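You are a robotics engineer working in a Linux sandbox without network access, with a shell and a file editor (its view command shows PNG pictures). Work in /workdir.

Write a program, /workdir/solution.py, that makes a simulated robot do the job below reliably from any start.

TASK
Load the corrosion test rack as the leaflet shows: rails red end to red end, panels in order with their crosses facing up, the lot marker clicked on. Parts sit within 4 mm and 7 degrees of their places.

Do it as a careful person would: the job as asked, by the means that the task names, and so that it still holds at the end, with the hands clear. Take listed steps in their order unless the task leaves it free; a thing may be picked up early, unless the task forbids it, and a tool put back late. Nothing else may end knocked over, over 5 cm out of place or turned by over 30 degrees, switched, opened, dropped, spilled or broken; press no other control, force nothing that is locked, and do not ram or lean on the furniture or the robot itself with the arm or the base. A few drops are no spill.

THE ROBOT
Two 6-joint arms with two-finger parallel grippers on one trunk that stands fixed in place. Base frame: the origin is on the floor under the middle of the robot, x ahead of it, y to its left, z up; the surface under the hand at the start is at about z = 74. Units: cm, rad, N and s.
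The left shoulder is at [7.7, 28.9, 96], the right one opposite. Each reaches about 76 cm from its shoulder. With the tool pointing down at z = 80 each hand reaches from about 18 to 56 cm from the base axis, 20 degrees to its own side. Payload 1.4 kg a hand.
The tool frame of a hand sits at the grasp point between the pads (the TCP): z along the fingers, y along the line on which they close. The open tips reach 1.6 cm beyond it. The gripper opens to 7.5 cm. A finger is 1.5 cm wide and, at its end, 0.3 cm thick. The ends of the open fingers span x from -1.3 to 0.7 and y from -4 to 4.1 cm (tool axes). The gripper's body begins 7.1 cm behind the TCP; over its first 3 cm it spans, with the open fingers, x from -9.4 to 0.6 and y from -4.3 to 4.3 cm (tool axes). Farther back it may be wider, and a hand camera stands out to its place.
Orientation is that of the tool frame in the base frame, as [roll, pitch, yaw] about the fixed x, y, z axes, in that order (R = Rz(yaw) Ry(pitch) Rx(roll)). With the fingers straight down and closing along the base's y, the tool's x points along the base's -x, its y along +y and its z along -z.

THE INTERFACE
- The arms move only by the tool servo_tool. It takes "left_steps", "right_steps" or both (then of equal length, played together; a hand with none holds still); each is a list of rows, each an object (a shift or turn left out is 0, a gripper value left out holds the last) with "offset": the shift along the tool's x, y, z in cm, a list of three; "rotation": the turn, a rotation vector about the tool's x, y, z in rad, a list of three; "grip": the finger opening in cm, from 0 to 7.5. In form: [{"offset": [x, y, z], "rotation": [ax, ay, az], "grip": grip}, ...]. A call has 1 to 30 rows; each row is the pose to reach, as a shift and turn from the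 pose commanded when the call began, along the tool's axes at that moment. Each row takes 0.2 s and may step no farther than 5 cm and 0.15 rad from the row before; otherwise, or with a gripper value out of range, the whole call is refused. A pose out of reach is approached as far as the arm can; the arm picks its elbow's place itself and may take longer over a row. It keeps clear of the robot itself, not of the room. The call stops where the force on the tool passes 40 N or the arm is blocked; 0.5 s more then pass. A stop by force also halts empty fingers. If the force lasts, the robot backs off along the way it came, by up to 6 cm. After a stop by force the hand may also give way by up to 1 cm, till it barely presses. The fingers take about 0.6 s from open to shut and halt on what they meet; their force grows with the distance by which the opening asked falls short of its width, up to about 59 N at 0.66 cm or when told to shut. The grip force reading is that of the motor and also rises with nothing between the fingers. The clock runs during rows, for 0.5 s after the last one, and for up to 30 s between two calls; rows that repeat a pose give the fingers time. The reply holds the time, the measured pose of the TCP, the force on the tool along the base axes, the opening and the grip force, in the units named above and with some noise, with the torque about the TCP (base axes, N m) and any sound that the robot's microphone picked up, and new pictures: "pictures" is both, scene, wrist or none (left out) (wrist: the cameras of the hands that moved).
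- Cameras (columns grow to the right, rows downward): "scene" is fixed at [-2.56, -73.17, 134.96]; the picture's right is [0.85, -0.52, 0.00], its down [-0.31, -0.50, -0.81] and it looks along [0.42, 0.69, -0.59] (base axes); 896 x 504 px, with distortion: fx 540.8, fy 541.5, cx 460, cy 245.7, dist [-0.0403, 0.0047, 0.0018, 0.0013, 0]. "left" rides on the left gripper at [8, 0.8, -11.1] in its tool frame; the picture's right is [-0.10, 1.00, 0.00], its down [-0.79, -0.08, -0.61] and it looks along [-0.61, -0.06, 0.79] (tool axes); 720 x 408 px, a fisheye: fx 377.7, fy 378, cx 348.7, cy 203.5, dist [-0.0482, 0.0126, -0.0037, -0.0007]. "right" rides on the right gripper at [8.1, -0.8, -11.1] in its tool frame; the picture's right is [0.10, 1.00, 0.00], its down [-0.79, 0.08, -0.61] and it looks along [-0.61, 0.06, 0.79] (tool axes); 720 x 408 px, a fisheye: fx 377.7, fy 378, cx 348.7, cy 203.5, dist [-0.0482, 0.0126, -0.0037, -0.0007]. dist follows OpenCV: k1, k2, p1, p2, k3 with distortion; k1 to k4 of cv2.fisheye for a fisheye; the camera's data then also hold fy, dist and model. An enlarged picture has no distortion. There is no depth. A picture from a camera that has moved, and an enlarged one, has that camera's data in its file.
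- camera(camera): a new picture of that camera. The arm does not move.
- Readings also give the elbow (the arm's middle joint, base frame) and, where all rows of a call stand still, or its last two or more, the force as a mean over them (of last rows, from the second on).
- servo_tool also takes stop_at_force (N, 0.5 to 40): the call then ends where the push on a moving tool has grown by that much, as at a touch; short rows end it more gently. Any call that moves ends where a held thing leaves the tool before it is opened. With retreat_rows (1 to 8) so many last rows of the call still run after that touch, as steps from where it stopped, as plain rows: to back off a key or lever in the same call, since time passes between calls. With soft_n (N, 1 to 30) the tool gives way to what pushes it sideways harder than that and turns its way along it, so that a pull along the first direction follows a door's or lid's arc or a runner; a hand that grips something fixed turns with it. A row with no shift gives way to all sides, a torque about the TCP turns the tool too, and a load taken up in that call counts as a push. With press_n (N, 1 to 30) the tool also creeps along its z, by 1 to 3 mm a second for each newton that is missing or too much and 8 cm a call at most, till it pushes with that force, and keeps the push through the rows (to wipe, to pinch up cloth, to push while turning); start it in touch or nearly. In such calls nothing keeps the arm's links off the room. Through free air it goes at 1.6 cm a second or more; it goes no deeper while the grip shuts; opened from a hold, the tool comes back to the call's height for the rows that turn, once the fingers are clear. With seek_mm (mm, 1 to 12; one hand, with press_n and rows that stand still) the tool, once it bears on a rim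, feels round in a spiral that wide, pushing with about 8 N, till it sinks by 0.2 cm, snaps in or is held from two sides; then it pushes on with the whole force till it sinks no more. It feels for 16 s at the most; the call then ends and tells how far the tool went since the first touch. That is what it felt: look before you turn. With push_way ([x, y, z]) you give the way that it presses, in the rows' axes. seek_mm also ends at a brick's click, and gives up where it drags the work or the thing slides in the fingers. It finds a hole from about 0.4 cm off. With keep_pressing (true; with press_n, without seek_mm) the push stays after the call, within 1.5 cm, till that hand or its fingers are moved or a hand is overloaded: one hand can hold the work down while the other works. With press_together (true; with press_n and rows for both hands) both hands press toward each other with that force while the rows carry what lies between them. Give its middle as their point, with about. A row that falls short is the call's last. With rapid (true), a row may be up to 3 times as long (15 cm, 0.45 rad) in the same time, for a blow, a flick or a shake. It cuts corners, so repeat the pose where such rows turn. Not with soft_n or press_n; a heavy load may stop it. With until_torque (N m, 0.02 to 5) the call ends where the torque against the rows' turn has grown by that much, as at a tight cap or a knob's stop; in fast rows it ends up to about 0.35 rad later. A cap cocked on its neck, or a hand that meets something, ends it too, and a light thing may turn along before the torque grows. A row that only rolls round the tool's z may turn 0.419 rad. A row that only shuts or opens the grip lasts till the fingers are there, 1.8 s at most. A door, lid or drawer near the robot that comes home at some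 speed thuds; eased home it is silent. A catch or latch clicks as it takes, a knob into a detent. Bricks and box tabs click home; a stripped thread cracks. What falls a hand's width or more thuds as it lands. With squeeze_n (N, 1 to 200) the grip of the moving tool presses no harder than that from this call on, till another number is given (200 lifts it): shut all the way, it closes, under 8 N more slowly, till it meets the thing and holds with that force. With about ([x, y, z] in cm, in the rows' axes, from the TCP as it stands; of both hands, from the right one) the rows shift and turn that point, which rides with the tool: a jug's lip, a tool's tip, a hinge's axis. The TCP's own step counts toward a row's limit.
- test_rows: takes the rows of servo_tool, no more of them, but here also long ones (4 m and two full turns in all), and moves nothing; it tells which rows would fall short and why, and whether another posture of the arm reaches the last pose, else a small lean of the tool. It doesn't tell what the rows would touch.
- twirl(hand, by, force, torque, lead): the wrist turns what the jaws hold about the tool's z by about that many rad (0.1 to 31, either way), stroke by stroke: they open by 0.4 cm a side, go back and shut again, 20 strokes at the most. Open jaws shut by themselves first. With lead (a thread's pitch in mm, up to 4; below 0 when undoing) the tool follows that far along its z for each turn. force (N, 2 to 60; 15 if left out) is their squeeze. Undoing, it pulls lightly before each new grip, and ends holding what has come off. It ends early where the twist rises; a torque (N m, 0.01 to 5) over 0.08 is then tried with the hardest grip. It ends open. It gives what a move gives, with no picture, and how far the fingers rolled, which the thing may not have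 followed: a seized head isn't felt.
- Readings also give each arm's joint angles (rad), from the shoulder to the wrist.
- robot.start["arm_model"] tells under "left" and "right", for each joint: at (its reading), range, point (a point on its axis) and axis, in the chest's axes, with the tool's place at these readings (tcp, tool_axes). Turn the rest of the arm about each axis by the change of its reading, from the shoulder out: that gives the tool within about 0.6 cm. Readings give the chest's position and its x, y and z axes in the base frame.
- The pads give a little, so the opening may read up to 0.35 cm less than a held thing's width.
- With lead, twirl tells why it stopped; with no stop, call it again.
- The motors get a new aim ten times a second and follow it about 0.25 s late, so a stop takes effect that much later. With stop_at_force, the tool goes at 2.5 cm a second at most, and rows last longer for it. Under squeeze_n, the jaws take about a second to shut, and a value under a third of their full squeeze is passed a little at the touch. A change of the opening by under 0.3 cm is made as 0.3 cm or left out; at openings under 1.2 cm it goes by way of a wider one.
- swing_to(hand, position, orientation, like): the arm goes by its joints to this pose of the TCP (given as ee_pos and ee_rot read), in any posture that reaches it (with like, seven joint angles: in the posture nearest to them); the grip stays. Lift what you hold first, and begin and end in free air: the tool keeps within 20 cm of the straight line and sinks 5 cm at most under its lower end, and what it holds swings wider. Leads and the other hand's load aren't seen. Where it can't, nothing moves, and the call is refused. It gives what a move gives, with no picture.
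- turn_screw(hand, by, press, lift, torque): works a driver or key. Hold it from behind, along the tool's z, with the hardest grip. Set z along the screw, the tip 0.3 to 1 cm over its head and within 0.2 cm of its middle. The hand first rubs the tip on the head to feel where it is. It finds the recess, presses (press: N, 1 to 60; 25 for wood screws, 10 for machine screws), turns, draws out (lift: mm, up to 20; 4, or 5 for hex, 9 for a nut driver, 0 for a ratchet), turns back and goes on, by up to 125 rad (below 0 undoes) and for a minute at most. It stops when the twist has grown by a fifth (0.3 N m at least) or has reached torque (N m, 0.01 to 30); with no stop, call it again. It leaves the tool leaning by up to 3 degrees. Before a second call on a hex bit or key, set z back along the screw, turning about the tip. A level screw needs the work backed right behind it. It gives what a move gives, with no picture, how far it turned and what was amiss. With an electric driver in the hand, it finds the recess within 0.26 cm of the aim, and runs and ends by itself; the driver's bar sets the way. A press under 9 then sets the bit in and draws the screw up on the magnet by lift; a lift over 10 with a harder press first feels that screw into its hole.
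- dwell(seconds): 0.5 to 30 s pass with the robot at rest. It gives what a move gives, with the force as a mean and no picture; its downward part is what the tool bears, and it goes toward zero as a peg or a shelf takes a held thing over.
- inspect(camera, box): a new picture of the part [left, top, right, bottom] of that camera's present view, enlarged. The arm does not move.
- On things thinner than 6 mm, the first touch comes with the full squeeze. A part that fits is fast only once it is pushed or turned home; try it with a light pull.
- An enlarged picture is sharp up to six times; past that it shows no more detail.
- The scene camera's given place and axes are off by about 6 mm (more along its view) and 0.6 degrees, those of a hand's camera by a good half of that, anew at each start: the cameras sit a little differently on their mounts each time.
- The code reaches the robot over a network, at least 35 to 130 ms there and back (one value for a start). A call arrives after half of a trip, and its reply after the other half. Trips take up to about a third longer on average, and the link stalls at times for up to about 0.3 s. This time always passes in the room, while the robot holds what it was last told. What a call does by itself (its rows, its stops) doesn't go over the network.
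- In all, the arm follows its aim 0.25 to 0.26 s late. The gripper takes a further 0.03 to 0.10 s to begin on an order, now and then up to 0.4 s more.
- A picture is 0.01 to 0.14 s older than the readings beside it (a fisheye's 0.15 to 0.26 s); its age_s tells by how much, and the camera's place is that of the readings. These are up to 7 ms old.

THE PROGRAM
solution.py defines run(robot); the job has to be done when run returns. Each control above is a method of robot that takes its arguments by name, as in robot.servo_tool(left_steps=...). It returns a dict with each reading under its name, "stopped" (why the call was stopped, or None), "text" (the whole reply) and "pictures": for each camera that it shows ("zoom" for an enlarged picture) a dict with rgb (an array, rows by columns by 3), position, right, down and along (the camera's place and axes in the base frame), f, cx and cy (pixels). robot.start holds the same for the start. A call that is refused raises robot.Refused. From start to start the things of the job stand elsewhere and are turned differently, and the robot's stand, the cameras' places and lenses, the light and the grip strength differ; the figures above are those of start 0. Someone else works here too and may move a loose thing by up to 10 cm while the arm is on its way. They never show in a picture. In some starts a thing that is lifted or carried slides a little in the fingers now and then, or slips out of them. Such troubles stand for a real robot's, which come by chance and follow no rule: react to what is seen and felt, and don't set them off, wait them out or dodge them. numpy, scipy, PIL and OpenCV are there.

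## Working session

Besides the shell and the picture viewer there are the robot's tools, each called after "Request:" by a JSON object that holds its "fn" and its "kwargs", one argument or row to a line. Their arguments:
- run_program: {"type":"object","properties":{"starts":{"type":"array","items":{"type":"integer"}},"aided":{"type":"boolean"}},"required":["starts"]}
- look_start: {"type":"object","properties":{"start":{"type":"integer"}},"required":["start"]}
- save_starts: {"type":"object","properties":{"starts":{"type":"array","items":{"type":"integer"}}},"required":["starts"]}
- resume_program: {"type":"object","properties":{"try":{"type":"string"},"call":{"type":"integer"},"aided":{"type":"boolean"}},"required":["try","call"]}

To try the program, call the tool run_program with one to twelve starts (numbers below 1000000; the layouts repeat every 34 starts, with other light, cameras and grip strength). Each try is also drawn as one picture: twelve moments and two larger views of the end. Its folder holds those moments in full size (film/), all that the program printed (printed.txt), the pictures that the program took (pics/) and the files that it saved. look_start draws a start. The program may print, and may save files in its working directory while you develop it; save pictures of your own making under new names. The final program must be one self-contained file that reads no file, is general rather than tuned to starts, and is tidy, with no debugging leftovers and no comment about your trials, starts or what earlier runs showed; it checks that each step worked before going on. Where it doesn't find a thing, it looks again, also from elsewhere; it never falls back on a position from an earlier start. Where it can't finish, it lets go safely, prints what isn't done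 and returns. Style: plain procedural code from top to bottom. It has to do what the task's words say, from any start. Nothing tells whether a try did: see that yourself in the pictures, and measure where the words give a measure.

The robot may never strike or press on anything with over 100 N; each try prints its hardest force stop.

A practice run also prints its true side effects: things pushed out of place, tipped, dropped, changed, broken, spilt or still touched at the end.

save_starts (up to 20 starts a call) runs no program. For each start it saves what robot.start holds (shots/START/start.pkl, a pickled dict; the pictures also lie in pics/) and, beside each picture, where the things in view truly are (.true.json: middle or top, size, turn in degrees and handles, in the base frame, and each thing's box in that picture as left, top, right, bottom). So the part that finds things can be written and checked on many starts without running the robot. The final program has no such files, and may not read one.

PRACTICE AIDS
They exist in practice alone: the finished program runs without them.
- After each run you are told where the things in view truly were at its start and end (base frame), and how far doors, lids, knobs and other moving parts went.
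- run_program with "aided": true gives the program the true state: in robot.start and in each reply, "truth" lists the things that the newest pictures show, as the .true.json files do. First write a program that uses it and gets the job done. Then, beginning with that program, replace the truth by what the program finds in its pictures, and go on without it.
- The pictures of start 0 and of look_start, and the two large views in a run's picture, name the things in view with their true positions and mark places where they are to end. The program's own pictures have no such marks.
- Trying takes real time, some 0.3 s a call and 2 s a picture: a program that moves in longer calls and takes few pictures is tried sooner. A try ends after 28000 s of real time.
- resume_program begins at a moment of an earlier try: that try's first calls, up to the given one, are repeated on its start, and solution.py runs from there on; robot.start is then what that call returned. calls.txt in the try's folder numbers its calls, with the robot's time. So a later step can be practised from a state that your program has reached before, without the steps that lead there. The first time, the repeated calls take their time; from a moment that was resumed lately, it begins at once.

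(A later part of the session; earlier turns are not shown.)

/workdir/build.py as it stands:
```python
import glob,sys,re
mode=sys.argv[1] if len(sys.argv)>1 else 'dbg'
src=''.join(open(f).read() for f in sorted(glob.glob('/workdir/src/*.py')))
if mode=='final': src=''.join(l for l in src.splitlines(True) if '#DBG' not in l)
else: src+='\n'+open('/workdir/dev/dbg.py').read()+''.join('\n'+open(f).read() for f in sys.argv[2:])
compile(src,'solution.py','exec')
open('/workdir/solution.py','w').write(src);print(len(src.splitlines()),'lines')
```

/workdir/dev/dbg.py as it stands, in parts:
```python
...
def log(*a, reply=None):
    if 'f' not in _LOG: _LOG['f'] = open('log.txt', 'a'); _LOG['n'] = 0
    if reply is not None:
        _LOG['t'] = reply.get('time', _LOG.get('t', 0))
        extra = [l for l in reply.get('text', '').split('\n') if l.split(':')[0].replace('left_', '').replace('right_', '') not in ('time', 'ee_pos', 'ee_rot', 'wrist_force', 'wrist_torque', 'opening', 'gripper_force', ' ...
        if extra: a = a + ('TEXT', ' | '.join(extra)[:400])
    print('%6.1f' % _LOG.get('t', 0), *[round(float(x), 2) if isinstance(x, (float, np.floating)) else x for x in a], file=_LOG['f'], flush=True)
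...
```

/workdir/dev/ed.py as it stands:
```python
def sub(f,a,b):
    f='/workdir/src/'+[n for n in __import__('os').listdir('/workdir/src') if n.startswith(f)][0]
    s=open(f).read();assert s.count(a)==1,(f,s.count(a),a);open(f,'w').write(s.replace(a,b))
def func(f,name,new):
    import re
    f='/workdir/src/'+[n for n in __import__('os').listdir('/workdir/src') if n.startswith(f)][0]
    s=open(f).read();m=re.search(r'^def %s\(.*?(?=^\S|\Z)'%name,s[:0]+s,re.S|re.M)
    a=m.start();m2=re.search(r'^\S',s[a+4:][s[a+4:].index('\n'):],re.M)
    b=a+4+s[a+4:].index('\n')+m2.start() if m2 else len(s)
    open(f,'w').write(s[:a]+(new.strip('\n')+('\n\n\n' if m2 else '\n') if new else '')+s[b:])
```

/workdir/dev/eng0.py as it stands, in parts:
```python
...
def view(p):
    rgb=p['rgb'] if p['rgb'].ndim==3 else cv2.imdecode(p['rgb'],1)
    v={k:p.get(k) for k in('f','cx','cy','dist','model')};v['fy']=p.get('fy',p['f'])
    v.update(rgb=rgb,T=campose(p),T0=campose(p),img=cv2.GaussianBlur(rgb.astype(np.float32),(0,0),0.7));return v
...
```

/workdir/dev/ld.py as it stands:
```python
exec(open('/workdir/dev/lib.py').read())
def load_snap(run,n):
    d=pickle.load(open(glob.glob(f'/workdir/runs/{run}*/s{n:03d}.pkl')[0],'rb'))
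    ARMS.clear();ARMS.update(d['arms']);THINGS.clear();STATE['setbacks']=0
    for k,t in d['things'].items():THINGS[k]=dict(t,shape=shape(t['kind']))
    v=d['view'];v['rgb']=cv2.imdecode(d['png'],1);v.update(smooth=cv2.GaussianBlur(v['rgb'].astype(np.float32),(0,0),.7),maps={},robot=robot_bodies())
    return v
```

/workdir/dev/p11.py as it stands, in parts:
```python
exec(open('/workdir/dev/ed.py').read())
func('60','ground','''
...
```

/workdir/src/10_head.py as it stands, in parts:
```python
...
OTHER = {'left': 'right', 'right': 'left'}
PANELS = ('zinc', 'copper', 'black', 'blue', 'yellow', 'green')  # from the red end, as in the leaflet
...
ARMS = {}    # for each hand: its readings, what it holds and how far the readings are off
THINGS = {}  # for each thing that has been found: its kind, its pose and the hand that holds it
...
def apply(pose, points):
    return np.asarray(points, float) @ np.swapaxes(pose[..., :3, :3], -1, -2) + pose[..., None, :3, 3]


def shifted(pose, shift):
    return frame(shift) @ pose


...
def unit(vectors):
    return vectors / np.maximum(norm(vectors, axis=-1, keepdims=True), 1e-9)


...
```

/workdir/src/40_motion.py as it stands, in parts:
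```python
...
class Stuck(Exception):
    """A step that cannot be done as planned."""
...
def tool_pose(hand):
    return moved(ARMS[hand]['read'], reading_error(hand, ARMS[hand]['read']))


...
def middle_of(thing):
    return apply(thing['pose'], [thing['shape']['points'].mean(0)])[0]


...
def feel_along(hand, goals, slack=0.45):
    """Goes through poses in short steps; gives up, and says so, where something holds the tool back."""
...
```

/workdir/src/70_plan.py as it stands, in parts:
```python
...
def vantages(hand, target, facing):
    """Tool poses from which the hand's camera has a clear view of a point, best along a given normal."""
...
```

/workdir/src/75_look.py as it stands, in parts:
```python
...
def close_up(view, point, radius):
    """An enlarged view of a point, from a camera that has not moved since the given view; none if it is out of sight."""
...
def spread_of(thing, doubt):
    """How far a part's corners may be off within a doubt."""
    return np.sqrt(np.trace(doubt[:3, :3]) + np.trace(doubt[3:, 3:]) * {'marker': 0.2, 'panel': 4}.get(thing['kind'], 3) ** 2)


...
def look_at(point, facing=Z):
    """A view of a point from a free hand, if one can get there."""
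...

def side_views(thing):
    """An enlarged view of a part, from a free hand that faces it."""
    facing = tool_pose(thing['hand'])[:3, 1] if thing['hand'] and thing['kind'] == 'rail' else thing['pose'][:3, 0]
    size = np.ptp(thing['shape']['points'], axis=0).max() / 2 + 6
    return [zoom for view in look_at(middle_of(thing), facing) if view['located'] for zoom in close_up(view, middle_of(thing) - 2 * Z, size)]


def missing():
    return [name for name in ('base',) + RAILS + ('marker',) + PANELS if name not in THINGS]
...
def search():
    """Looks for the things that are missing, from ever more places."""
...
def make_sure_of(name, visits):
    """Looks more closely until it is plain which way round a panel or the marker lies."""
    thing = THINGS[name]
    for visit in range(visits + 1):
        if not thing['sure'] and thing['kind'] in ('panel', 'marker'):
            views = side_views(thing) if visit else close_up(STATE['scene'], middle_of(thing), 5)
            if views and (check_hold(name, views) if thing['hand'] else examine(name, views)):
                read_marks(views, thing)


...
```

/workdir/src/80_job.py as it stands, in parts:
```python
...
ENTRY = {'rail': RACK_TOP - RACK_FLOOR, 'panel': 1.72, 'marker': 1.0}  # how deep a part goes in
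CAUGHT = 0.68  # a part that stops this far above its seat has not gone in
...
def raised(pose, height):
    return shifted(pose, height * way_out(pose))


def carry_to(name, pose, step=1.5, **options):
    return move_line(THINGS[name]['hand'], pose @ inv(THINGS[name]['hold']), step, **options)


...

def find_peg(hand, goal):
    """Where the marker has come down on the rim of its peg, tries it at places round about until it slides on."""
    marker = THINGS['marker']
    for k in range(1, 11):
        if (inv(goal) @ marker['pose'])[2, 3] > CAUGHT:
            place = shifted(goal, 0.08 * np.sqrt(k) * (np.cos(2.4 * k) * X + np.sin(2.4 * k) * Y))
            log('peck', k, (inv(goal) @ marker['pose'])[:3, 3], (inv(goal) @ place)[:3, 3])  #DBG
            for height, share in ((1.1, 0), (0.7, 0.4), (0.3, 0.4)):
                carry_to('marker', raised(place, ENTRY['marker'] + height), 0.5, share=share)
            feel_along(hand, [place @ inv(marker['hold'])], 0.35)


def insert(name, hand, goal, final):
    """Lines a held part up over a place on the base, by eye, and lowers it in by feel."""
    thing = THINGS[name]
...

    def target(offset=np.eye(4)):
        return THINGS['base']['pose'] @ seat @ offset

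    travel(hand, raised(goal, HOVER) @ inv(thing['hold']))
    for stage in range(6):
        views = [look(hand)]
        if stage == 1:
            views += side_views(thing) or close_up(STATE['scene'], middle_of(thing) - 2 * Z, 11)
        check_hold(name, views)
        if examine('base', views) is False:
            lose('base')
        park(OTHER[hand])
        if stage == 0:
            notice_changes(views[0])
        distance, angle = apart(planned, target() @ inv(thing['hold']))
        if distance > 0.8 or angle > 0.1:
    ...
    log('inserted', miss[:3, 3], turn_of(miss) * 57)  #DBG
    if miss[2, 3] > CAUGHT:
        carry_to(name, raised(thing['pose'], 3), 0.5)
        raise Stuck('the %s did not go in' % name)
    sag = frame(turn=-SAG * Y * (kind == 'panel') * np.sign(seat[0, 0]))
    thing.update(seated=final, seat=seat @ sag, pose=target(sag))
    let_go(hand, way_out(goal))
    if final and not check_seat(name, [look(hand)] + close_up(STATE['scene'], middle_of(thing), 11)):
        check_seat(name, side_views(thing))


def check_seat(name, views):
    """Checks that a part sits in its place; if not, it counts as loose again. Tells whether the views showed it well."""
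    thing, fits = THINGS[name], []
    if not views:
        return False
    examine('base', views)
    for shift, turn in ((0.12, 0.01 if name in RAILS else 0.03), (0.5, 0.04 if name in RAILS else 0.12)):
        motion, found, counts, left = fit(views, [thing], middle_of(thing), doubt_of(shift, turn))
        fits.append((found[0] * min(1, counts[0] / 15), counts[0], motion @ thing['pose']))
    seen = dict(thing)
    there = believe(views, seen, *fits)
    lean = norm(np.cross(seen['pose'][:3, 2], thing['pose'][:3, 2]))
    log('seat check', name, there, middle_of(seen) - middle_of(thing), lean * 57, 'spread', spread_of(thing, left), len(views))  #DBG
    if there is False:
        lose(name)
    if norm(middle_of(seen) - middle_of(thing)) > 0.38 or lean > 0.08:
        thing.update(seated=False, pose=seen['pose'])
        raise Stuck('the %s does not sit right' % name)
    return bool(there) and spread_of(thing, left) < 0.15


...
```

```bash
cd /workdir; awk '$1>732 && $1<757' runs/021_start68/log.txt | grep 'servo\|peck' | sed 's/  */ /g; s/op 1.6. //' | cut -c1-110; awk '/STEP marker place/{f=1} f' runs/021_start50/log.txt | grep 'stage\|inserted\|peck' | sed 's/  */ /g' | cut -c1-90;  awk '/STEP marker place/{f=1} f' runs/021_start44/log.txt | grep 'stage\|inserted\|peck' | sed 's/  */ /g' | cut -c1-90; grep -h 'marker' runs/021_start{43,53,54}/log.txt -A0 >/dev/null; for s in 43 53 54; do awk '/STEP marker place/{f=1} f' runs/021_start$s/log.txt | grep 'stage\|inserted' | tail -2 | sed 's/  */ /g' | cut -c1-90; done
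```

```text
 733.4 servo right 2 F [ 2.8 -1.8 -1.3] lag [-0.05 0.01 -0.08 0.04 -0.36 0.2 ]
 734.4 servo right 1 F [-1.5 1.5 0.9] lag [-0.01 -0.01 0.03 0.18 0.2 0.29]
 735.6 servo right 1 F [ 4. -2.9 -3.8] lag [ 0.02 0.03 0.03 0.16 -0.18 0.15]
 737.3 servo right 2 F [-1. 0.6 0.9] lag [-0. 0.03 0.07 0.06 -0.09 -0.05]
 738.5 servo right 2 F [ 0.1 -0.2 5.7] lag [ 0.11 0.22 0.49 1.2 -0.75 0.14]
 738.5 peck 1 [ 0.27 -0.09 0.93] [0.03 0.07 0. ]
 740.1 servo right 4 F [ 0.5 -0.8 -2.4] lag [ 0.01 0.09 -0. 0.25 -0.09 0.03]
 741.1 servo right 1 F [-2. 0.5 1.5] lag [ 0.01 0.05 0.15 0.31 -0.14 0.1 ]
 742.2 servo right 1 F [-1. -0.8 1.8] lag [ 0.05 0.1 0.17 0.25 -0.28 0.19]
 743.4 servo right 2 F [-1.1 -0.5 1.6] lag [-0.01 0. 0.09 0.09 0.09 -0.1 ]
 744.6 servo right 2 F [-0.6 -0.2 5.5] lag [ 0.08 0.17 0.43 1.07 -0.44 0.24]
 744.6 peck 2 [0.28 0.02 0.93] [-0.11 -0.04 0. ]
 746.2 servo right 4 F [-0.1 -0.3 -2.6] lag [-0.07 0.15 -0.02 0.79 0.07 0.16]
 747.2 servo right 1 F [-1.3 0.4 1.3] lag [-0.03 0.12 0.19 0.73 -0.03 0.18]
 748.2 servo right 1 F [-1.9 0.3 1. ] lag [ 0.01 -0.02 -0.07 -0.19 -0.08 -0.31]
 749.4 servo right 2 F [-2.4 0.5 4.5] lag [-0.05 0.07 0.13 0.33 -0.1 -0.09]
 750.6 servo right 2 F [-3. 0.2 6.6] lag [ 0.09 0.26 0.5 1.52 -0.39 -0.02]
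 750.6 peck 3 [ 0.18 -0.09 0.91] [ 0.13 -0.05 0. ]
 752.2 servo right 4 F [-0.1 -1. -2.2] lag [-0.12 -0. -0.13 0.08 0.11 0.09]
 753.2 servo right 1 F [-0.1 -0.9 2. ] lag [-0.04 0.05 -0.01 -0.05 -0.1 -0.02]
 754.2 servo right 1 F [-2. 1.4 1.3] lag [-0.09 -0.03 -0.07 -0.03 0.27 -0. ]
 755.4 servo right 2 F [-2. 0. 3.4] lag [ 0.04 0.01 0.12 0.21 -0.08 -0.02]
 756.6 servo right 2 F [-2. 0. 7.5] lag [ 0.09 0.21 0.47 1.44 -0.49 0.15]
 756.6 peck 4 [ 0.36 -0.08 0.9 ] [-0.07 0.14 0. ]
 646.4 stage 0 [ 0.12 -0. 4.28] [ 0.02 -0.07 0.48] error 0.13
 669.0 stage 1 [-0.03 -0.12 1.25] [ 0.19 -0.18 0.8 ] error 0.13
 672.1 stage 2 [-0.15 -0.01 -0. ] [ 0.25 0.45 -0.55] error 0.16
 675.9 stage 3 [-0.03 -0.03 0.01] [ 0.02 0.02 -0.19] error 0.05
 678.9 peck 1 [ 0.41 -0.15 0.94] [0. 0.08 0. ]
 685.0 peck 2 [0.29 0.02 0.97] [-0.08 -0.08 0. ]
 691.1 peck 3 [ 0.12 -0.22 0.98] [0.14 0. 0. ]
 697.2 peck 4 [ 0.39 -0.19 0.94] [-0.12 0.1 0. ]
 703.3 peck 5 [ 0.2 -0.07 0.96] [ 0.02 -0.18 0. ]
 708.4 peck 6 [ 0.3 -0.33 0.96] [0.11 0.16 0. ]
 714.5 peck 7 [ 0.4 -0.04 0.95] [-0.21 -0.04 0. ]
 722.1 inserted [-0.08 0.01 0.16] [ 0.06 -0.45 0.08]
 644.6 stage 0 [ 0.03 -0.08 4.05] [-0.03 -0.13 0.46] error 0.09
 669.8 stage 1 [-0.07 -0.16 1.2 ] [0.2 0.25 0.08] error 0.17
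 672.9 stage 2 [-0.12 0.04 -0.12] [ 0.1 0.02 -0.15] error 0.13
 676.9 stage 3 [ 0.06 0.02 -0.01] [-0.23 0.01 0.34] error 0.06
 680.0 peck 1 [0.18 0.02 0.91] [0.02 0.08 0. ]
 686.2 peck 2 [ 0.25 -0.03 0.85] [-0.09 -0.06 0. ]
 693.7 inserted [0.01 0.03 0.14] [-0.7 -0.49 -0.12]
 635.4 stage 3 [0.02 0.03 0.02] [-0.2 -0.26 -0.06] error 0.03
 639.4 inserted [ 0.02 -0.01 0.13] [ 0.02 -0.64 -0.12]
 660.6 stage 3 [ 0.03 0.02 -0.05] [-0.19 0.09 0.05] error 0.04
 664.8 inserted [ 0.02 -0.04 0.16] [-0.32 0.02 -0.06]
 834.6 stage 3 [ 0.03 -0.06 0.05] [-0.18 -0.13 -0.09] error 0.07
 839.0 inserted [0.03 0.03 0.17] [-0.05 0.03 0.01]
```

```bash
cd /workdir; cat > dev/t33.py <<'EOF'
import glob,re,numpy as np
np.set_printoptions(precision=3,suppress=True,linewidth=200)
vec=lambda s:np.array([float(x) for x in s.split()])
D={}
for f in glob.glob('runs/021*/log.txt'):
    name=None;acc=None
    for l in open(f):
        m=re.search(r'STEP (.*?) (place|rest)',l)
        if m:name=m[1];kind='rail' if 'rail' in name else 'marker' if name=='marker' else 'panel'
        m=re.search(r'locate (left|right) [\d.]+ \[(.*?)\]',l)
        if m:loc=vec(m[2])
        m=re.search(r'match base .*\[(.*?)\]',l)
        if m:b=vec(m[1])
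        m=re.search(r'ACC .*? \[(.*?)\] tool \[(.*?)\]',l)
        if m:acc=vec(m[1])
        m=re.search(r' stage (\d)',l)
        if m:D.setdefault((kind,min(int(m[1]),3)),[]).append(np.concatenate([loc,b,acc]))
for k in sorted(D):
    A=np.array(D[k]);r=np.sqrt((A**2).mean(0));md=np.median(np.abs(A),0)
    print(k,len(A),'loc',r[:6],'base',r[[6,7,11]],'acc rms',r[12:],'med',md[12:])
EOF
python3 dev/t33.py
```

```text
('marker', 0) 7 loc [0.046 0.108 0.118 0.258 0.188 0.093] base [0.082 0.025 0.485] acc rms [0.143 0.098 0.039] med [0.07 0.05 0.03]
('marker', 1) 7 loc [0.14  0.091 0.071 0.163 0.302 0.168] base [0.034 0.03  0.215] acc rms [0.117 0.053 0.037] med [0.07 0.04 0.04]
('marker', 2) 7 loc [0.054 0.071 0.021 0.069 0.095 0.178] base [0.097 0.058 0.435] acc rms [0.11  0.042 0.045] med [0.09 0.03 0.03]
('marker', 3) 6 loc [0.041 0.069 0.028 0.037 0.052 0.089] base [0.013 0.011 0.051] acc rms [0.168 0.091 0.036] med [0.13  0.06  0.035]
('panel', 0) 44 loc [0.1   0.102 0.092 0.172 0.138 0.143] base [0.011 0.013 0.116] acc rms [0.088 0.083 0.135] med [0.065 0.065 0.07 ]
('panel', 1) 44 loc [0.069 0.118 0.103 0.24  0.241 0.183] base [0.009 0.014 0.075] acc rms [0.067 0.064 0.053] med [0.04 0.05 0.04]
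('panel', 2) 44 loc [0.029 0.031 0.036 0.049 0.054 0.063] base [0.013 0.008 0.075] acc rms [0.073 0.059 0.054] med [0.05 0.04 0.03]
('panel', 3) 34 loc [0.05  0.062 0.032 0.044 0.045 0.091] base [0.004 0.007 0.026] acc rms [0.051 0.057 0.063] med [0.02  0.035 0.03 ]
('rail', 0) 15 loc [0.163 0.146 0.106 0.356 0.245 0.159] base [0.007 0.014 0.057] acc rms [0.056 0.061 0.058] med [0.05 0.04 0.03]
('rail', 1) 15 loc [0.273 0.226 0.406 0.759 1.343 0.597] base [0.005 0.008 0.041] acc rms [0.049 0.051 0.037] med [0.04 0.04 0.02]
('rail', 2) 15 loc [0.035 0.098 0.032 0.054 0.078 0.121] base [0.009 0.008 0.058] acc rms [0.044 0.045 0.047] med [0.03 0.03 0.03]
('rail', 3) 18 loc [0.037 0.063 0.042 0.088 0.057 0.137] base [0.004 0.003 0.024] acc rms [0.04  0.032 0.046] med [0.04  0.02  0.035]
```

```bash
cd /workdir; awk '/STEP marker place/{f=1} f' runs/021_start68/log.txt | grep 'snap\|locate\|match base\|zoom' | sed 's/cpu.*//; s/  */ /g' | cut -c1-110 | head -17; n=$(awk '/STEP marker place/{f=1} f&&/snap/{print $3; exit}' runs/021_start68/log.txt); ./sm 021 68:$((n+3)) 68:$((n+5))
```

```text
 707.5 locate right 0.81 [ 0.05 -0.05 0.14 0.27 0.2 -0.03]
 707.5 snap 131 look right 
 707.5 match base edges 0.71 0.71 366 colours 1.0 21 [-0. 0.02 0. 0. 0. 0.04]
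 709.8 locate right 0.77 [ 0.03 0.04 -0.02 0.05 0.04 -0.09]
 709.8 snap 132 look right 
 718.9 locate left 0.83 [-0.16 -0.13 0.14 0.18 -0.2 0.01]
 718.9 snap 133 look left 
 718.9 zoom left 0.64 [-0.07 -0.04 -0.1 ]
 718.9 snap 134 zoom left 
 718.9 match base edges 0.59 0.59 500 colours 1.0 25 [ 0.01 -0.02 0. 0. 0. -0.06]
 731.6 locate right 0.79 [-0.01 -0.01 0.01 -0.09 0.05 0.16]
 731.6 snap 135 look right 
 731.6 match base edges 0.57 0.67 233 colours 1.0 19 [ 0.25 0.13 0. 0. 0. -1.1 ]
 735.6 locate right 0.81 [ 0.03 -0.01 -0.03 0.03 -0.01 -0.14]
 735.6 snap 136 look right 
 735.6 match base edges 0.68 0.65 229 colours 0.95 20 [-0. 0.02 0. 0. 0. 0.01]
 798.6 locate right 0.82 [-0. 0.04 0.1 0.22 -0.13 0.12]
```

View /workdir/my/m.png

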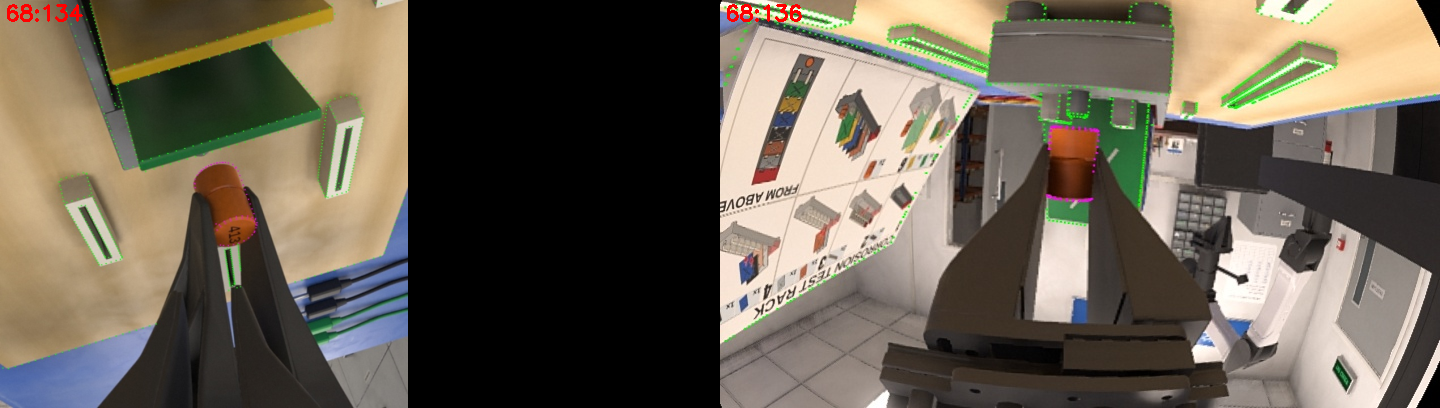

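```bash
cd /workdir; cat > dev/p12.py <<'EOF'
exec(open('/workdir/dev/ed.py').read())
func('75','side_views','''
def side_views(thing, point):
    """An enlarged view of a part, from a free hand that faces it and has a clear sight of the given point."""
    facing = tool_pose(thing['hand'])[:3, 1] if thing['hand'] and thing['kind'] != 'panel' else thing['pose'][:3, 0]
    size = np.ptp(thing['shape']['points'], axis=0).max() / 2 + 6
    return [zoom for view in look_at(point, facing) if view['located'] for zoom in close_up(view, middle_of(thing) - 2 * Z, size)]
''')
sub('75',"views = side_views(thing) if visit","views = side_views(thing, middle_of(thing)) if visit")
sub('80',"views += side_views(thing) or","views += side_views(thing, apply(target(way[0]), [edge.mean(0)])[0]) or")
sub('80',"check_seat(name, side_views(thing))","check_seat(name, side_views(thing, middle_of(thing)))")
sub('80',"""    if norm(middle_of(seen) - middle_of(thing)) > 0.38 or lean > 0.08:
        thing.update(seated=False, pose=seen['pose'])
        raise Stuck('the %s does not sit right' % name)
    return bool(there) and spread_of(thing, left) < 0.15
""","""    miss, plain = (middle_of(seen) - middle_of(thing)) @ THINGS['base']['pose'][:3, :3], there and spread_of(thing, left) < 0.15
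    if name in PANELS:  # a panel has play across the rack
        miss[1] += thing['seat'][1, 3]
        thing['seat'][1, 3] = miss[1] if plain else thing['seat'][1, 3]
    if norm(miss) > 0.38 or lean > 0.08:
        thing.update(seated=False, pose=seen['pose'])
        raise Stuck('the %s does not sit right' % name)
    return plain
""")
func('80','find_peg','''
def find_peg(hand, goal):
    """Where the marker has come down on the rim of its peg, tries it at places round about until it slides on.

    A slanting hand slips forward as it bears on something, so the places lie a little behind."""
    marker, behind = THINGS['marker'], -0.1 * tool_pose(hand)[:3, 2] * (1, 1, 0)
    for k in range(10):
        if (inv(goal) @ marker['pose'])[2, 3] > CAUGHT:
            place = shifted(goal, behind + 0.08 * np.sqrt(k) * (np.cos(2.4 * k) * X + np.sin(2.4 * k) * Y))
            log('peck', k, (inv(goal) @ marker['pose'])[:3, 3], (inv(goal) @ place)[:3, 3])  #DBG
            for height, share in ((1.1, 0), (0.7, 0.4), (0.3, 0.4)):
                carry_to('marker', raised(place, ENTRY['marker'] + height), 0.5, share=share)
            feel_along(hand, [place @ inv(marker['hold'])], 0.35)
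''')
EOF
python3 dev/p12.py; python3 build.py dbg; sed -n 1,94p src/50_vision.py | grep -n -A28 '^def cast'
```

```text
2110 lines
71:def cast(origin, rays, bodies):
72-    """For each ray the first hit: its depth, the normal and paint there, and the number of the body."""
73-    depth, normal = np.full(len(rays), 1e9), np.zeros((len(rays), 3))
74-    paint, owner = np.full(len(rays), '', 'U6'), np.full(len(rays), -1)
75-    for number, body in enumerate(bodies):
76-        turn = body['pose'][:3, :3]
77-        start, ways = (origin - body['pose'][:3, 3]) @ turn, rays @ turn
78-        for solid in body['shape']['solids']:
79-            middle, planes = solid['middle'] - start, solid['planes']
80-            along = ways @ middle
81-            near = np.nonzero((middle @ middle - along * along < solid['radius'] ** 2) & (along > -solid['radius']))[0]
82-            if len(near):
83-                slope = ways[near] @ planes[:, :3].T
84-                cross = -(planes[:, 3] + planes[:, :3] @ start) / np.where(np.abs(slope) < 1e-9, 1e-9, slope)
85-                entry = np.where(slope <= -1e-9, cross, -1e9)
86-                face, entry = entry.argmax(1), entry.max(1)
87-                hit = (entry < np.where(slope > -1e-9, cross, 1e9).min(1)) & (entry > 0) & (entry < depth[near])
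88-                near = near[hit]
89-                depth[near], normal[near], paint[near], owner[near] = entry[hit], planes[face[hit], :3] @ turn.T, solid['paint'], number
90-    return depth, normal, paint, owner
91-
92-
93-def scene_of(view, movers=()):
94-    """All bodies in a view, beginning with the movers."""
```

```bash
cd /workdir; cat > dev/t34.py <<'EOF'
exec(open('/workdir/dev/ld.py').read())
for d in sorted(glob.glob('/workdir/runs/021*')):
    L=open(d+'/log.txt').read().split('\n');out=[];sn=0
    for i,l in enumerate(L):
        m=re.search(r'snap (\d+)',l)
        if m:sn=int(m[1])
        if ' stage 0' in l:
            try:load_snap(d.split('/')[-1],sn+1)
            except Exception:continue
            t=next((t for t in THINGS.values() if t['hand']),None)
            if not t:continue
            edge=t['shape']['points'][t['shape']['points'][:,2]<t['shape']['points'][:,2].min()+.01]
            p=apply(raised(t['pose'],-1.2),[edge.mean(0)])[0];h=OTHER[t['hand']]
            facing=tool_pose(t['hand'])[:3,1] if t['kind']!='panel' else t['pose'][:3,0]
            V=vantages(h,p,facing);s=''
            if len(V):w=unit((V[0]@ARMS[h]['mount'])[:3,3]-p);s='/%.1f/%d'%(abs(w@facing),norm((V[0]@ARMS[h]['mount'])[:3,3]-p))
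            out.append('%s:%d%s'%(t['name'][:3],len(V),s))
    print(d[-2:],*out)
EOF
python3 dev/t34.py
```

```text
43 fir:79/0.7/27 sec:41/0.8/29 zin:10/0.6/36 cop:1/0.5/35 bla:1/0.5/39 blu:75/0.9/24 yel:8/0.5/33 gre:66/0.9/27 mar:93/0.9/25
44 fir:46/0.5/27 sec:50/0.8/29 zin:11/0.6/37 cop:2/0.3/27 bla:1/0.4/39 blu:74/0.9/22 yel:8/0.5/33 gre:51/0.8/23 mar:91/0.8/26
47 fir:65/0.9/28
50 fir:50/0.7/29 sec:85/0.9/29 zin:8/0.7/33 cop:1/0.4/40 bla:3/0.4/38 blu:66/0.9/22 yel:24/0.4/35 gre:76/0.9/22 mar:88/0.9/27
51 fir:29/0.9/27 sec:50/0.8/28 zin:3/0.8/35 cop:89/0.9/25 bla:2/0.6/34 blu:64/0.8/25 yel:5/0.6/31 gre:79/0.8/24
53 fir:65/0.9/29 sec:74/0.6/31 zin:24/0.6/37 cop:16/0.5/38 bla:11/0.5/36 blu:28/0.5/35 yel:11/0.2/31 gre:14/0.5/32 mar:36/0.9/28
54 fir:43/0.9/27 sec:8/0.8/30 zin:82/0.9/24 cop:1/0.3/28 bla:73/0.9/24 bla:89/1.0/26 bla:47/1.0/31 blu:3/0.4/29 yel:92/0.9/25 gre:79/0.9/24 mar:25/0.8/26
68 fir:54/0.8/26 sec:59/0.7/30 zin:10/0.7/36 cop:0 bla:1/0.5/40 blu:76/0.8/22 yel:6/0.4/29 gre:75/0.8/25 mar:85/0.8/28 mar:86/0.9/30
```

```bash
cd /workdir; cat > dev/p13.py <<'EOF'
exec(open('/workdir/dev/ed.py').read())
func('75','side_views','''
def side_views(thing):
    """An enlarged view of a part, from a free hand that faces it. Of a held marker it also shows what lies below."""
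    facing = tool_pose(thing['hand'])[:3, 1] if thing['hand'] and thing['kind'] != 'panel' else thing['pose'][:3, 0]
    point = middle_of(thing) - 2.5 * Z * bool(thing['hand'] and thing['kind'] == 'marker')
    size = np.ptp(thing['shape']['points'], axis=0).max() / 2 + 6
    return [zoom for view in look_at(point, facing) if view['located'] for zoom in close_up(view, middle_of(thing) - 2 * Z, size)]
''')
sub('75',"views = side_views(thing, middle_of(thing)) if visit","views = side_views(thing) if visit")
sub('80',"views += side_views(thing, apply(target(way[0]), [edge.mean(0)])[0]) or","views += side_views(thing) or")
sub('80',"check_seat(name, side_views(thing, middle_of(thing)))","check_seat(name, side_views(thing))")
EOF
python3 dev/p13.py; python3 build.py dbg
```

```text
2111 lines
```

Request:
{"fn": "run_program", "kwargs": {
  "starts": [81,85,55,58,59,61,62,66,67],
  "aided": true
}}

```text
start 81: the program ran to its end; ended at 777 s after 465 calls; force stops 0; side effects: none; picture: runs/023_start81/film.png
truly, at the start (base frame, cm): panel rack base middle [42.7, -13.0, 77.4], turned -88.0 degrees; slotted rail middle [35.1, -22.1, 76.7], turned 97.0 degrees; slotted rail middle [50.4, -19.2, 76.7], turned 92.0 degrees; zinc plated test panel middle [42.7, -46.5, 78.9], turned -178.0 degrees; copper plated test panel middle [48.4, -0.3, 78.9], turned 2.0 degrees; black oxide test panel middle [49.5, -38.3, 78.9], turned -178.0 degrees; blue painted test panel middle [41.2, 7.5, 78.9], turned -178.0 degrees; yellow painted test panel middle [35.5, -38.7, 78.9], turned 2.0 degrees; green painted test panel middle [34.4, -0.7, 78.9], turned -178.0 degrees; lot marker middle [23.1, -20.0, 76.1], turned 171.0 degrees; corrosion test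 kit board middle [38.9, -19.6, 75.3], turned -88.0 degrees; yellow banana plug middle [50.2, 28.0, 74.6], turned -90.0 degrees; yellow banana plug middle [50.2, 32.0, 74.6], turned -90.0 degrees; red banana plug middle [50.2, 23.5, 74.6], turned -90.0 degrees; red banana plug middle [50.2, 19.5, 74.6], turned -90.0 degrees; yellow test lead middle [65.6, 30.0, 74.3]
truly, at the end (base frame, cm): panel rack base middle [42.7, -13.0, 77.4], turned -88.0 degrees; slotted rail middle [41.2, -13.1, 78.2], turned -88.0 degrees; slotted rail middle [44.3, -13.0, 78.2], turned -88.0 degrees; zinc plated test panel middle [42.6, -4.8, 81.5], turned -88.0 degrees; copper plated test panel middle [42.6, -7.7, 81.5], turned -88.0 degrees; black oxide test panel middle [42.6, -10.6, 81.5], turned -88.0 degrees; blue painted test panel middle [42.9, -13.5, 81.5], turned -88.0 degrees; yellow painted test panel middle [42.9, -16.4, 81.5], turned -88.0 degrees; green painted test panel middle [42.8, -19.3, 81.5], turned -88.0 degrees; lot marker middle [43.2, -24.4, 79.9], turned -89.0 degrees; yellow banana plug middle [50.2, 32.0, 74.6], turned -90.0 degrees
setback yellow the yellow did not go in

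start 85: the program ran to its end; ended at 359 s after 231 calls; force stops 0; side effects: none; picture: runs/023_start85/film.png
truly, at the start (base frame, cm): panel rack base middle [37.1, -9.3, 77.4], turned -89.0 degrees; slotted rail middle [23.2, -12.3, 76.7], turned 84.0 degrees; slotted rail middle [49.5, -13.4, 76.7], turned 99.0 degrees; zinc plated test panel middle [38.8, -36.3, 78.9], turned -179.0 degrees; copper plated test panel middle [44.7, 9.9, 78.9], turned 1.0 degrees; black oxide test panel middle [45.6, -28.1, 78.9], turned -179.0 degrees; blue painted test panel middle [37.5, 17.7, 78.9], turned -179.0 degrees; yellow painted test panel middle [31.6, -28.4, 78.9], turned 1.0 degrees; green painted test panel middle [30.7, 9.6, 78.9], turned -179.0 degrees; lot marker middle [29.3, -44.4, 76.1], turned -10.0 degrees; corrosion test kit board middle [35.1, -9.3, 75.3], turned -89.0 degrees; red banana plug middle [45.2, 29.5, 74.6], turned -90.0 degrees; red banana plug middle [45.2, 33.5, 74.6], turned -90.0 degrees; yellow banana plug middle [45.2, 38.0, 74.6], turned -90.0 degrees; leaflet middle [65.7, -1.3, 87.3], turned -92.0 degrees; yellow banana plug middle [45.2, 42.0, 74.6], turned -90.0 degrees
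truly, at the end (base frame, cm): panel rack base middle [37.1, -9.5, 77.4], turned -89.0 degrees; slotted rail middle [38.6, -9.4, 78.2], turned -89.0 degrees; slotted rail middle [35.6, -9.4, 78.2], turned -89.0 degrees; zinc plated test panel middle [37.2, -1.2, 81.5], turned -89.0 degrees; copper plated test panel middle [26.0, -1.8, 76.0], turned -179.0 degrees; black oxide test panel middle [45.6, -28.1, 78.9], turned -179.0 degrees; blue painted test panel middle [37.5, 17.7, 78.9], turned -179.0 degrees; yellow painted test panel middle [31.6, -28.4, 78.9], turned 1.0 degrees; green painted test panel middle [30.7, 9.6, 78.9], turned -179.0 degrees; lot marker middle [29.3, -44.4, 76.1], turned -10.0 degrees; red banana plug middle [45.2, 29.5, 74.6], turned -90.0 degrees; red banana plug middle [45.2, 33.5, 74.6], turned -90.0 degrees; yellow banana plug middle [45.2, 38.0, 74.6], turned -90.0 degrees; corrosion test kit board middle [35.1, -9.3, 75.3], turned -89.0 degrees; yellow banana plug middle [45.2, 42.0, 74.6], turned -90.0 degrees; red test lead middle [60.6, 31.5, 74.3]
setback second rail the second rail did not go in
setback copper the left hand stopped on its way: None
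setback copper the left hand stopped on its way: None
setback copper the left hand stopped on its way: None
setback copper the left hand stopped on its way: None
setback copper the left hand stopped on its way: None
setback copper the left hand stopped on its way: None
setback copper the left hand stopped on its way: None
setback copper the left hand stopped on its way: None
Stopped: the left hand stopped on its way: None. Not done: copper, black, blue, yellow, green, marker.
The left hand is not back at its side: the left hand stopped on its way: None.

start 55: the program ran to its end; ended at 1126 s after 661 calls; force stops 0; side effects: none; picture: runs/023_start55/film.png
truly, at the start (base frame, cm): panel rack base middle [52.8, -14.3, 77.4], turned -91.0 degrees; slotted rail middle [43.3, -14.1, 76.7], turned -91.0 degrees; slotted rail middle [62.3, -14.5, 76.7], turned 89.0 degrees; zinc plated test panel middle [53.3, -41.3, 78.9], turned 179.0 degrees; copper plated test panel middle [61.1, 4.6, 78.9], turned -1.0 degrees; black oxide test panel middle [60.4, -33.4, 78.9], turned 179.0 degrees; blue painted test panel middle [54.2, 12.7, 78.9], turned 179.0 degrees; yellow painted test panel middle [46.4, -33.2, 78.9], turned -1.0 degrees; green painted test panel middle [47.1, 4.8, 78.9], turned 179.0 degrees; lot marker middle [37.3, -48.2, 76.1], turned -2.0 degrees; black banana plug middle [60.2, -52.5, 74.6], turned -90.0 degrees; black banana plug middle [60.2, -56.5, 74.6], turned -90.0 degrees; yellow banana plug middle [60.2, 37.0, 74.6], turned -90.0 degrees; yellow banana plug middle [60.2, 33.0, 74.6], turned -90.0 degrees; green banana plug middle [60.2, -61.0, 74.6], turned -90.0 degrees
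truly, at the end (base frame, cm): panel rack base middle [52.7, -14.4, 77.4], turned -91.0 degrees; slotted rail middle [51.2, -14.4, 78.2], turned -91.0 degrees; slotted rail middle [54.3, -14.5, 78.2], turned -91.0 degrees; zinc plated test panel middle [53.0, -6.2, 81.5], turned -91.0 degrees; copper plated test panel middle [52.8, -9.1, 81.5], turned -91.0 degrees; black oxide test panel middle [52.7, -12.0, 81.5], turned -91.0 degrees; blue painted test panel middle [52.8, -14.9, 81.5], turned -91.0 degrees; yellow painted test panel middle [52.7, -17.8, 81.5], turned -91.0 degrees; green painted test panel middle [52.7, -20.7, 81.5], turned -91.0 degrees; lot marker middle [52.5, -25.8, 79.9], turned -112.0 degrees
setback first rail the first rail is not where it was
setback first rail the right hand stopped on its way: None
setback first rail the hand met something above the first rail
setback first rail the first rail is not where it was
setback second rail the fingers missed the second rail
setback green the green does not sit right

start 58: the program ran to its end; ended at 598 s after 345 calls; force stops 0; side effects: none; picture: runs/023_start58/film.png
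truly, at the start (base frame, cm): panel rack base middle [42.1, -10.5, 77.4], turned 139.0 degrees; slotted rail middle [49.2, -7.0, 76.7], turned -45.0 degrees; slotted rail middle [62.7, 6.4, 76.7], turned 135.0 degrees; zinc plated test panel middle [75.7, -18.8, 78.9], turned -135.0 degrees; copper plated test panel middle [48.3, 18.8, 78.9], turned 45.0 degrees; black oxide test panel middle [75.0, -8.2, 78.9], turned -135.0 degrees; blue painted test panel middle [37.7, 19.6, 78.9], turned -135.0 degrees; yellow painted test panel middle [65.1, -18.1, 78.9], turned 45.0 degrees; green painted test panel middle [38.4, 9.0, 78.9], turned -135.0 degrees; lot marker middle [72.3, -24.3, 76.1], turned 84.0 degrees; red banana plug middle [35.9, 35.1, 74.6], turned -45.0 degrees; red banana plug middle [33.0, 38.0, 74.6], turned -45.0 degrees; yellow banana plug middle [29.8, 41.2, 74.6], turned -45.0 degrees; corrosion test kit board middle [54.6, -1.7, 75.3], turned -45.0 degrees; yellow banana plug middle [27.0, 44.0, 74.6], turned -45.0 degrees; red test lead middle [45.3, 47.4, 74.3]
truly, at the end (base frame, cm): panel rack base middle [44.1, -9.7, 77.4], turned 135.0 degrees; slotted rail middle [45.2, -8.6, 78.2], turned 135.0 degrees; slotted rail middle [43.0, -10.8, 78.2], turned 135.0 degrees; zinc plated test panel middle [49.9, -15.5, 81.5], turned 135.0 degrees; copper plated test panel middle [47.8, -13.5, 81.5], turned 135.0 degrees; black oxide test panel middle [75.0, -8.2, 78.9], turned -135.0 degrees; blue painted test panel middle [37.7, 19.6, 78.9], turned -135.0 degrees; yellow painted test panel middle [65.1, -18.1, 78.9], turned 45.0 degrees; green painted test panel middle [38.4, 9.0, 78.9], turned -135.0 degrees; lot marker middle [72.1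, -24.2, 76.1], turned 138.0 degrees; red banana plug middle [33.0, 38.0, 74.6], turned -45.0 degrees; red banana plug middle [35.9, 35.1, 74.6], turned -45.0 degrees; red test lead middle [45.3, 47.4, 74.3]
setback black there is no way to bring the black to its place
setback black there is no way to bring the black to its place
setback black there is no way to bring the black to its place
setback black there is no way to bring the black to its place
setback black there is no way to bring the black to its place
setback black there is no way to bring the black to its place
setback black there is no way to bring the black to its place
setback black there is no way to bring the black to its place
Stopped: there is no way to bring the black to its place. Not done: black, blue, yellow, green, marker.

start 59: the program ran to its end; ended at 686 s after 426 calls; force stops 0; side effects: none; picture: runs/023_start59/film.png
truly, at the start (base frame, cm): panel rack base middle [46.5, -14.0, 77.4], turned -90.0 degrees; slotted rail middle [37.0, -14.0, 76.7], turned -90.0 degrees; slotted rail middle [56.0, -14.0, 76.7], turned 90.0 degrees; zinc plated test panel middle [47.5, -41.0, 78.9], turned 180.0 degrees; copper plated test panel middle [54.5, 5.0, 78.9], turned 0.0 degrees; black oxide test panel middle [54.5, -33.0, 78.9], turned 180.0 degrees; blue painted test panel middle [47.5, 13.0, 78.9], turned 180.0 degrees; yellow painted test panel middle [40.5, -33.0, 78.9], turned 0.0 degrees; green painted test panel middle [40.5, 5.0, 78.9], turned 180.0 degrees; lot marker middle [41.9, -39.4, 76.1], turned 18.0 degrees; corrosion test kit board middle [44.5, -14.0, 75.3], turned -90.0 degrees; red banana plug middle [55.2, 24.5, 74.6], turned -90.0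 degrees; red banana plug middle [55.2, 28.5, 74.6], turned -90.0 degrees; black banana plug middle [55.2, -52.5, 74.6], turned -90.0 degrees; black banana plug middle [55.2, -56.5, 74.6], turned -90.0 degrees; yellow banana plug middle [55.2, 33.0, 74.6], turned -90.0 degrees
truly, at the end (base frame, cm): panel rack base middle [46.6, -14.1, 77.4], turned -90.0 degrees; slotted rail middle [48.1, -14.1, 78.2], turned -90.0 degrees; slotted rail middle [45.1, -14.1, 78.2], turned -90.0 degrees; zinc plated test panel middle [46.6, -5.9, 81.5], turned -90.0 degrees; copper plated test panel middle [46.6, -8.8, 81.5], turned -90.0 degrees; black oxide test panel middle [46.6, -11.7, 81.5], turned -90.0 degrees; blue painted test panel middle [46.5, -14.6, 81.5], turned -90.0 degrees; yellow painted test panel middle [46.6, -17.5, 81.5], turned -90.0 degrees; green painted test panel middle [46.6, -20.4, 81.5], turned -90.0 degrees; lot marker middle [46.6, -25.5, 79.9], turned -108.0 degrees; black banana plug middle [55.2, -56.5, 74.6], turned -90.0 degrees; black banana plug middle [55.2, -52.5, 74.6], turned -90.0 degrees; green banana plug middle [55.2, -61.0, 74.6], turned -90.0 degrees; green banana plug middle [55.2, -65.0, 74.6], turned -90.0 degrees

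start 61: the program ran to its end; ended at 817 s after 488 calls; force stops 0; side effects: none; picture: runs/023_start61/film.png
truly, at the start (base frame, cm): panel rack base middle [42.8, -18.9, 77.4], turned 93.0 degrees; slotted rail middle [33.0, -14.7, 76.7], turned -91.0 degrees; slotted rail middle [52.0, -15.1, 76.7], turned 89.0 degrees; zinc plated test panel middle [42.9, -41.9, 78.9], turned 179.0 degrees; copper plated test panel middle [51.0, 3.9, 78.9], turned -1.0 degrees; black oxide test panel middle [50.1, -34.1, 78.9], turned 179.0 degrees; blue painted test panel middle [44.2, 12.1, 78.9], turned 179.0 degrees; yellow painted test panel middle [36.1, -33.8, 78.9], turned -1.0 degrees; green painted test panel middle [37.0, 4.2, 78.9], turned 179.0 degrees; lot marker middle [31.6, -54.9, 74.9], turned 89.0 degrees; corrosion test kit board middle [40.5, -14.9, 75.3], turned -91.0 degrees; red banana plug middle [50.2, 24.5, 74.6], turned -90.0 degrees; red banana plug middle [50.2, 28.5, 74.6], turned -90.0 degrees; yellow banana plug middle [50.2, 33.0, 74.6], turned -90.0 degrees; leaflet middle [70.4, -13.5, 87.3], turned -87.0 degrees
truly, at the end (base frame, cm): panel rack base middle [42.9, -18.8, 77.4], turned 93.0 degrees; slotted rail middle [41.4, -18.8, 78.2], turned 93.0 degrees; slotted rail middle [44.3, -18.7, 78.2], turned 93.0 degrees; zinc plated test panel middle [43.3, -27.0, 81.5], turned 93.0 degrees; copper plated test panel middle [43.1, -24.1, 81.5], turned 93.0 degrees; black oxide test panel middle [43.0, -21.2, 81.5], turned 93.0 degrees; blue painted test panel middle [42.8, -18.3, 81.5], turned 93.0 degrees; yellow painted test panel middle [42.7, -15.4, 81.5], turned 93.0 degrees; green painted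 test panel middle [42.6, -12.5, 81.5], turned 93.0 degrees; lot marker middle [42.3, -7.4, 79.9], turned 166.0 degrees; yellow banana plug middle [50.2, 37.0, 74.6], turned -90.0 degrees
setback yellow the yellow did not go in

start 62: the program ran to its end; ended at 712 s after 432 calls; force stops 0; side effects: none; picture: runs/023_start62/film.png
truly, at the start (base frame, cm): panel rack base middle [47.5, -19.9, 77.4], turned -92.0 degrees; slotted rail middle [41.3, -16.0, 76.7], turned 83.0 degrees; slotted rail middle [57.0, -20.2, 76.7], turned 88.0 degrees; zinc plated test panel middle [47.8, -46.9, 78.9], turned 178.0 degrees; copper plated test panel middle [56.0, -1.1, 78.9], turned -2.0 degrees; black oxide test panel middle [55.0, -39.1, 78.9], turned 178.0 degrees; blue painted test panel middle [49.2, 7.1, 78.9], turned 178.0 degrees; yellow painted test panel middle [41.0, -38.7, 78.9], turned -2.0 degrees; green painted test panel middle [42.0, -0.8, 78.9], turned 178.0 degrees; lot marker middle [34.4, -41.8, 76.1], turned 0.0 degrees; yellow banana plug middle [55.2, 32.0, 74.6], turned -90.0 degrees; yellow banana plug middle [55.2, 28.0, 74.6], turned -90.0 degrees; red banana plug middle [55.2, 23.5, 74.6], turned -90.0 degrees; black banana plug middle [55.2, -57.5, 74.6], turned -90.0 degrees; black banana plug middle [55.2, -61.5, 74.6], turned -90.0 degrees; corrosion test kit board middle [45.5, -19.9, 75.3], turned -92.0 degrees
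truly, at the end (base frame, cm): panel rack base middle [47.4, -19.9, 77.4], turned -92.0 degrees; slotted rail middle [48.9, -20.0, 78.2], turned -92.0 degrees; slotted rail middle [45.9, -19.9, 78.2], turned -92.0 degrees; zinc plated test panel middle [47.7, -11.7, 81.5], turned -92.0 degrees; copper plated test panel middle [47.7, -14.6, 81.5], turned -92.0 degrees; black oxide test panel middle [47.4, -17.5, 81.5], turned -92.0 degrees; blue painted test panel middle [47.4, -20.4, 81.5], turned -92.0 degrees; yellow painted test panel middle [47.3, -23.3, 81.5], turned -92.0 degrees; green painted test panel middle [47.0, -26.2, 81.5], turned -92.0 degrees; lot marker middle [47.0, -31.3, 79.9], turned -133.0 degrees; black banana plug middle [55.2, -57.5, 74.6], turned -90.0 degrees; black banana plug middle [55.2, -61.5, 74.6], turned -90.0 degrees; green banana plug middle [55.2, -66.0, 74.6], turned -90.0 degrees
setback second rail the second rail is not where it was

start 66: the program ran to its end; ended at 829 s after 523 calls; force stops 0; side effects: none; picture: runs/023_start66/film.png
truly, at the start (base frame, cm): panel rack base middle [46.5, -23.8, 77.4], turned -91.0 degrees; slotted rail middle [37.0, -23.7, 76.7], turned -91.0 degrees; slotted rail middle [56.0, -23.9, 76.7], turned 89.0 degrees; zinc plated test panel middle [47.2, -50.8, 78.9], turned 179.0 degrees; copper plated test panel middle [54.7, -4.9, 78.9], turned -1.0 degrees; black oxide test panel middle [54.3, -42.9, 78.9], turned 179.0 degrees; blue painted test panel middle [47.8, 3.2, 78.9], turned 179.0 degrees; yellow painted test panel middle [40.3, -42.8, 78.9], turned -1.0 degrees; green painted test panel middle [40.7, -4.8, 78.9], turned 179.0 degrees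; lot marker middle [43.3, -54.1, 76.1], turned -24.0 degrees; corrosion test kit board middle [44.5, -23.8, 75.3], turned -91.0 degrees; red banana plug middle [55.2, 14.5, 74.6], turned -90.0 degrees; red banana plug middle [55.2, 18.5, 74.6], turned -90.0 degrees; yellow banana plug middle [55.2, 23.0, 74.6], turned -90.0 degrees; yellow banana plug middle [55.2, 27.0, 74.6], turned -90.0 degrees
truly, at the end (base frame, cm): panel rack base middle [46.6, -23.7, 77.4], turned -91.0 degrees; slotted rail middle [45.1, -23.7, 78.2], turned -90.0 degrees; slotted rail middle [48.1, -23.8, 78.2], turned -91.0 degrees; zinc plated test panel middle [46.6, -15.5, 81.5], turned -90.0 degrees; copper plated test panel middle [46.6, -18.4, 81.5], turned -90.0 degrees; black oxide test panel middle [46.5, -21.3, 81.5], turned -90.0 degrees; blue painted test panel middle [46.7, -24.2, 81.5], turned -90.0 degrees; yellow painted test panel middle [46.7, -27.1, 81.5], turned -90.0 degrees; green painted test panel middle [46.5, -30.0, 81.5], turned -90.0 degrees; lot marker middle [46.4, -35.1, 79.9], turned -133.0 degrees; black banana plug middle [55.2, -62.5, 74.6], turned -90.0 degrees; black banana plug middle [55.2, -66.5, 74.6], turned -90.0 degrees
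setback blue the blue does not sit right

start 67: the program ran to its end; ended at 720 s after 425 calls; force stops 0; side effects: none; picture: runs/023_start67/film.png
truly, at the start (base frame, cm): panel rack base middle [46.5, -14.0, 77.4], turned -90.0 degrees; slotted rail middle [37.0, -14.0, 76.7], turned -90.0 degrees; slotted rail middle [60.4, -10.1, 76.7], turned 101.0 degrees; zinc plated test panel middle [47.5, -41.0, 78.9], turned 180.0 degrees; copper plated test panel middle [54.5, 5.0, 78.9], turned 0.0 degrees; black oxide test panel middle [54.5, -33.0, 78.9], turned 180.0 degrees; blue painted test panel middle [47.5, 13.0, 78.9], turned 180.0 degrees; yellow painted test panel middle [40.5, -33.0, 78.9], turned 0.0 degrees; green painted test panel middle [40.5, 5.0, 78.9], turned 180.0 degrees; lot marker middle [38.5, -47.7, 76.1], turned 3.0 degrees; corrosion test kit board middle [44.5, -14.0, 75.3], turned -90.0 degrees; red banana plug middle [55.2, 24.5, 74.6], turned -90.0 degrees; red banana plug middle [55.2, 28.5, 74.6], turned -90.0 degrees; yellow banana plug middle [55.2, 33.0, 74.6], turned -90.0 degrees; yellow banana plug middle [55.2, 37.0, 74.6], turned -90.0 degrees
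truly, at the end (base frame, cm): panel rack base middle [46.6, -14.1, 77.4], turned -90.0 degrees; slotted rail middle [48.1, -14.1, 78.2], turned -90.0 degrees; slotted rail middle [45.1, -14.2, 78.2], turned -90.0 degrees; zinc plated test panel middle [46.5, -5.9, 81.5], turned -90.0 degrees; copper plated test panel middle [46.6, -8.8, 81.5], turned -90.0 degrees; black oxide test panel middle [46.7, -11.7, 81.5], turned -90.0 degrees; blue painted test panel middle [46.7, -14.6, 81.5], turned -90.0 degrees; yellow painted test panel middle [46.7, -17.5, 81.5], turned -90.0 degrees; green painted test panel middle [46.6, -20.4, 81.5], turned -90.0 degrees; lot marker middle [46.7, -25.5, 79.9], turned -135.0 degrees; black banana plug middle [55.2, -52.5, 74.6], turned -90.0 degrees; black banana plug middle [55.2, -56.5, 74.6], turned -90.0 degrees; green banana plug middle [55.2, -61.0, 74.6], turned -90.0 degrees; green banana plug middle [55.2, -65.0, 74.6], turned -90.0 degrees
setback black the black or the base has shifted
```

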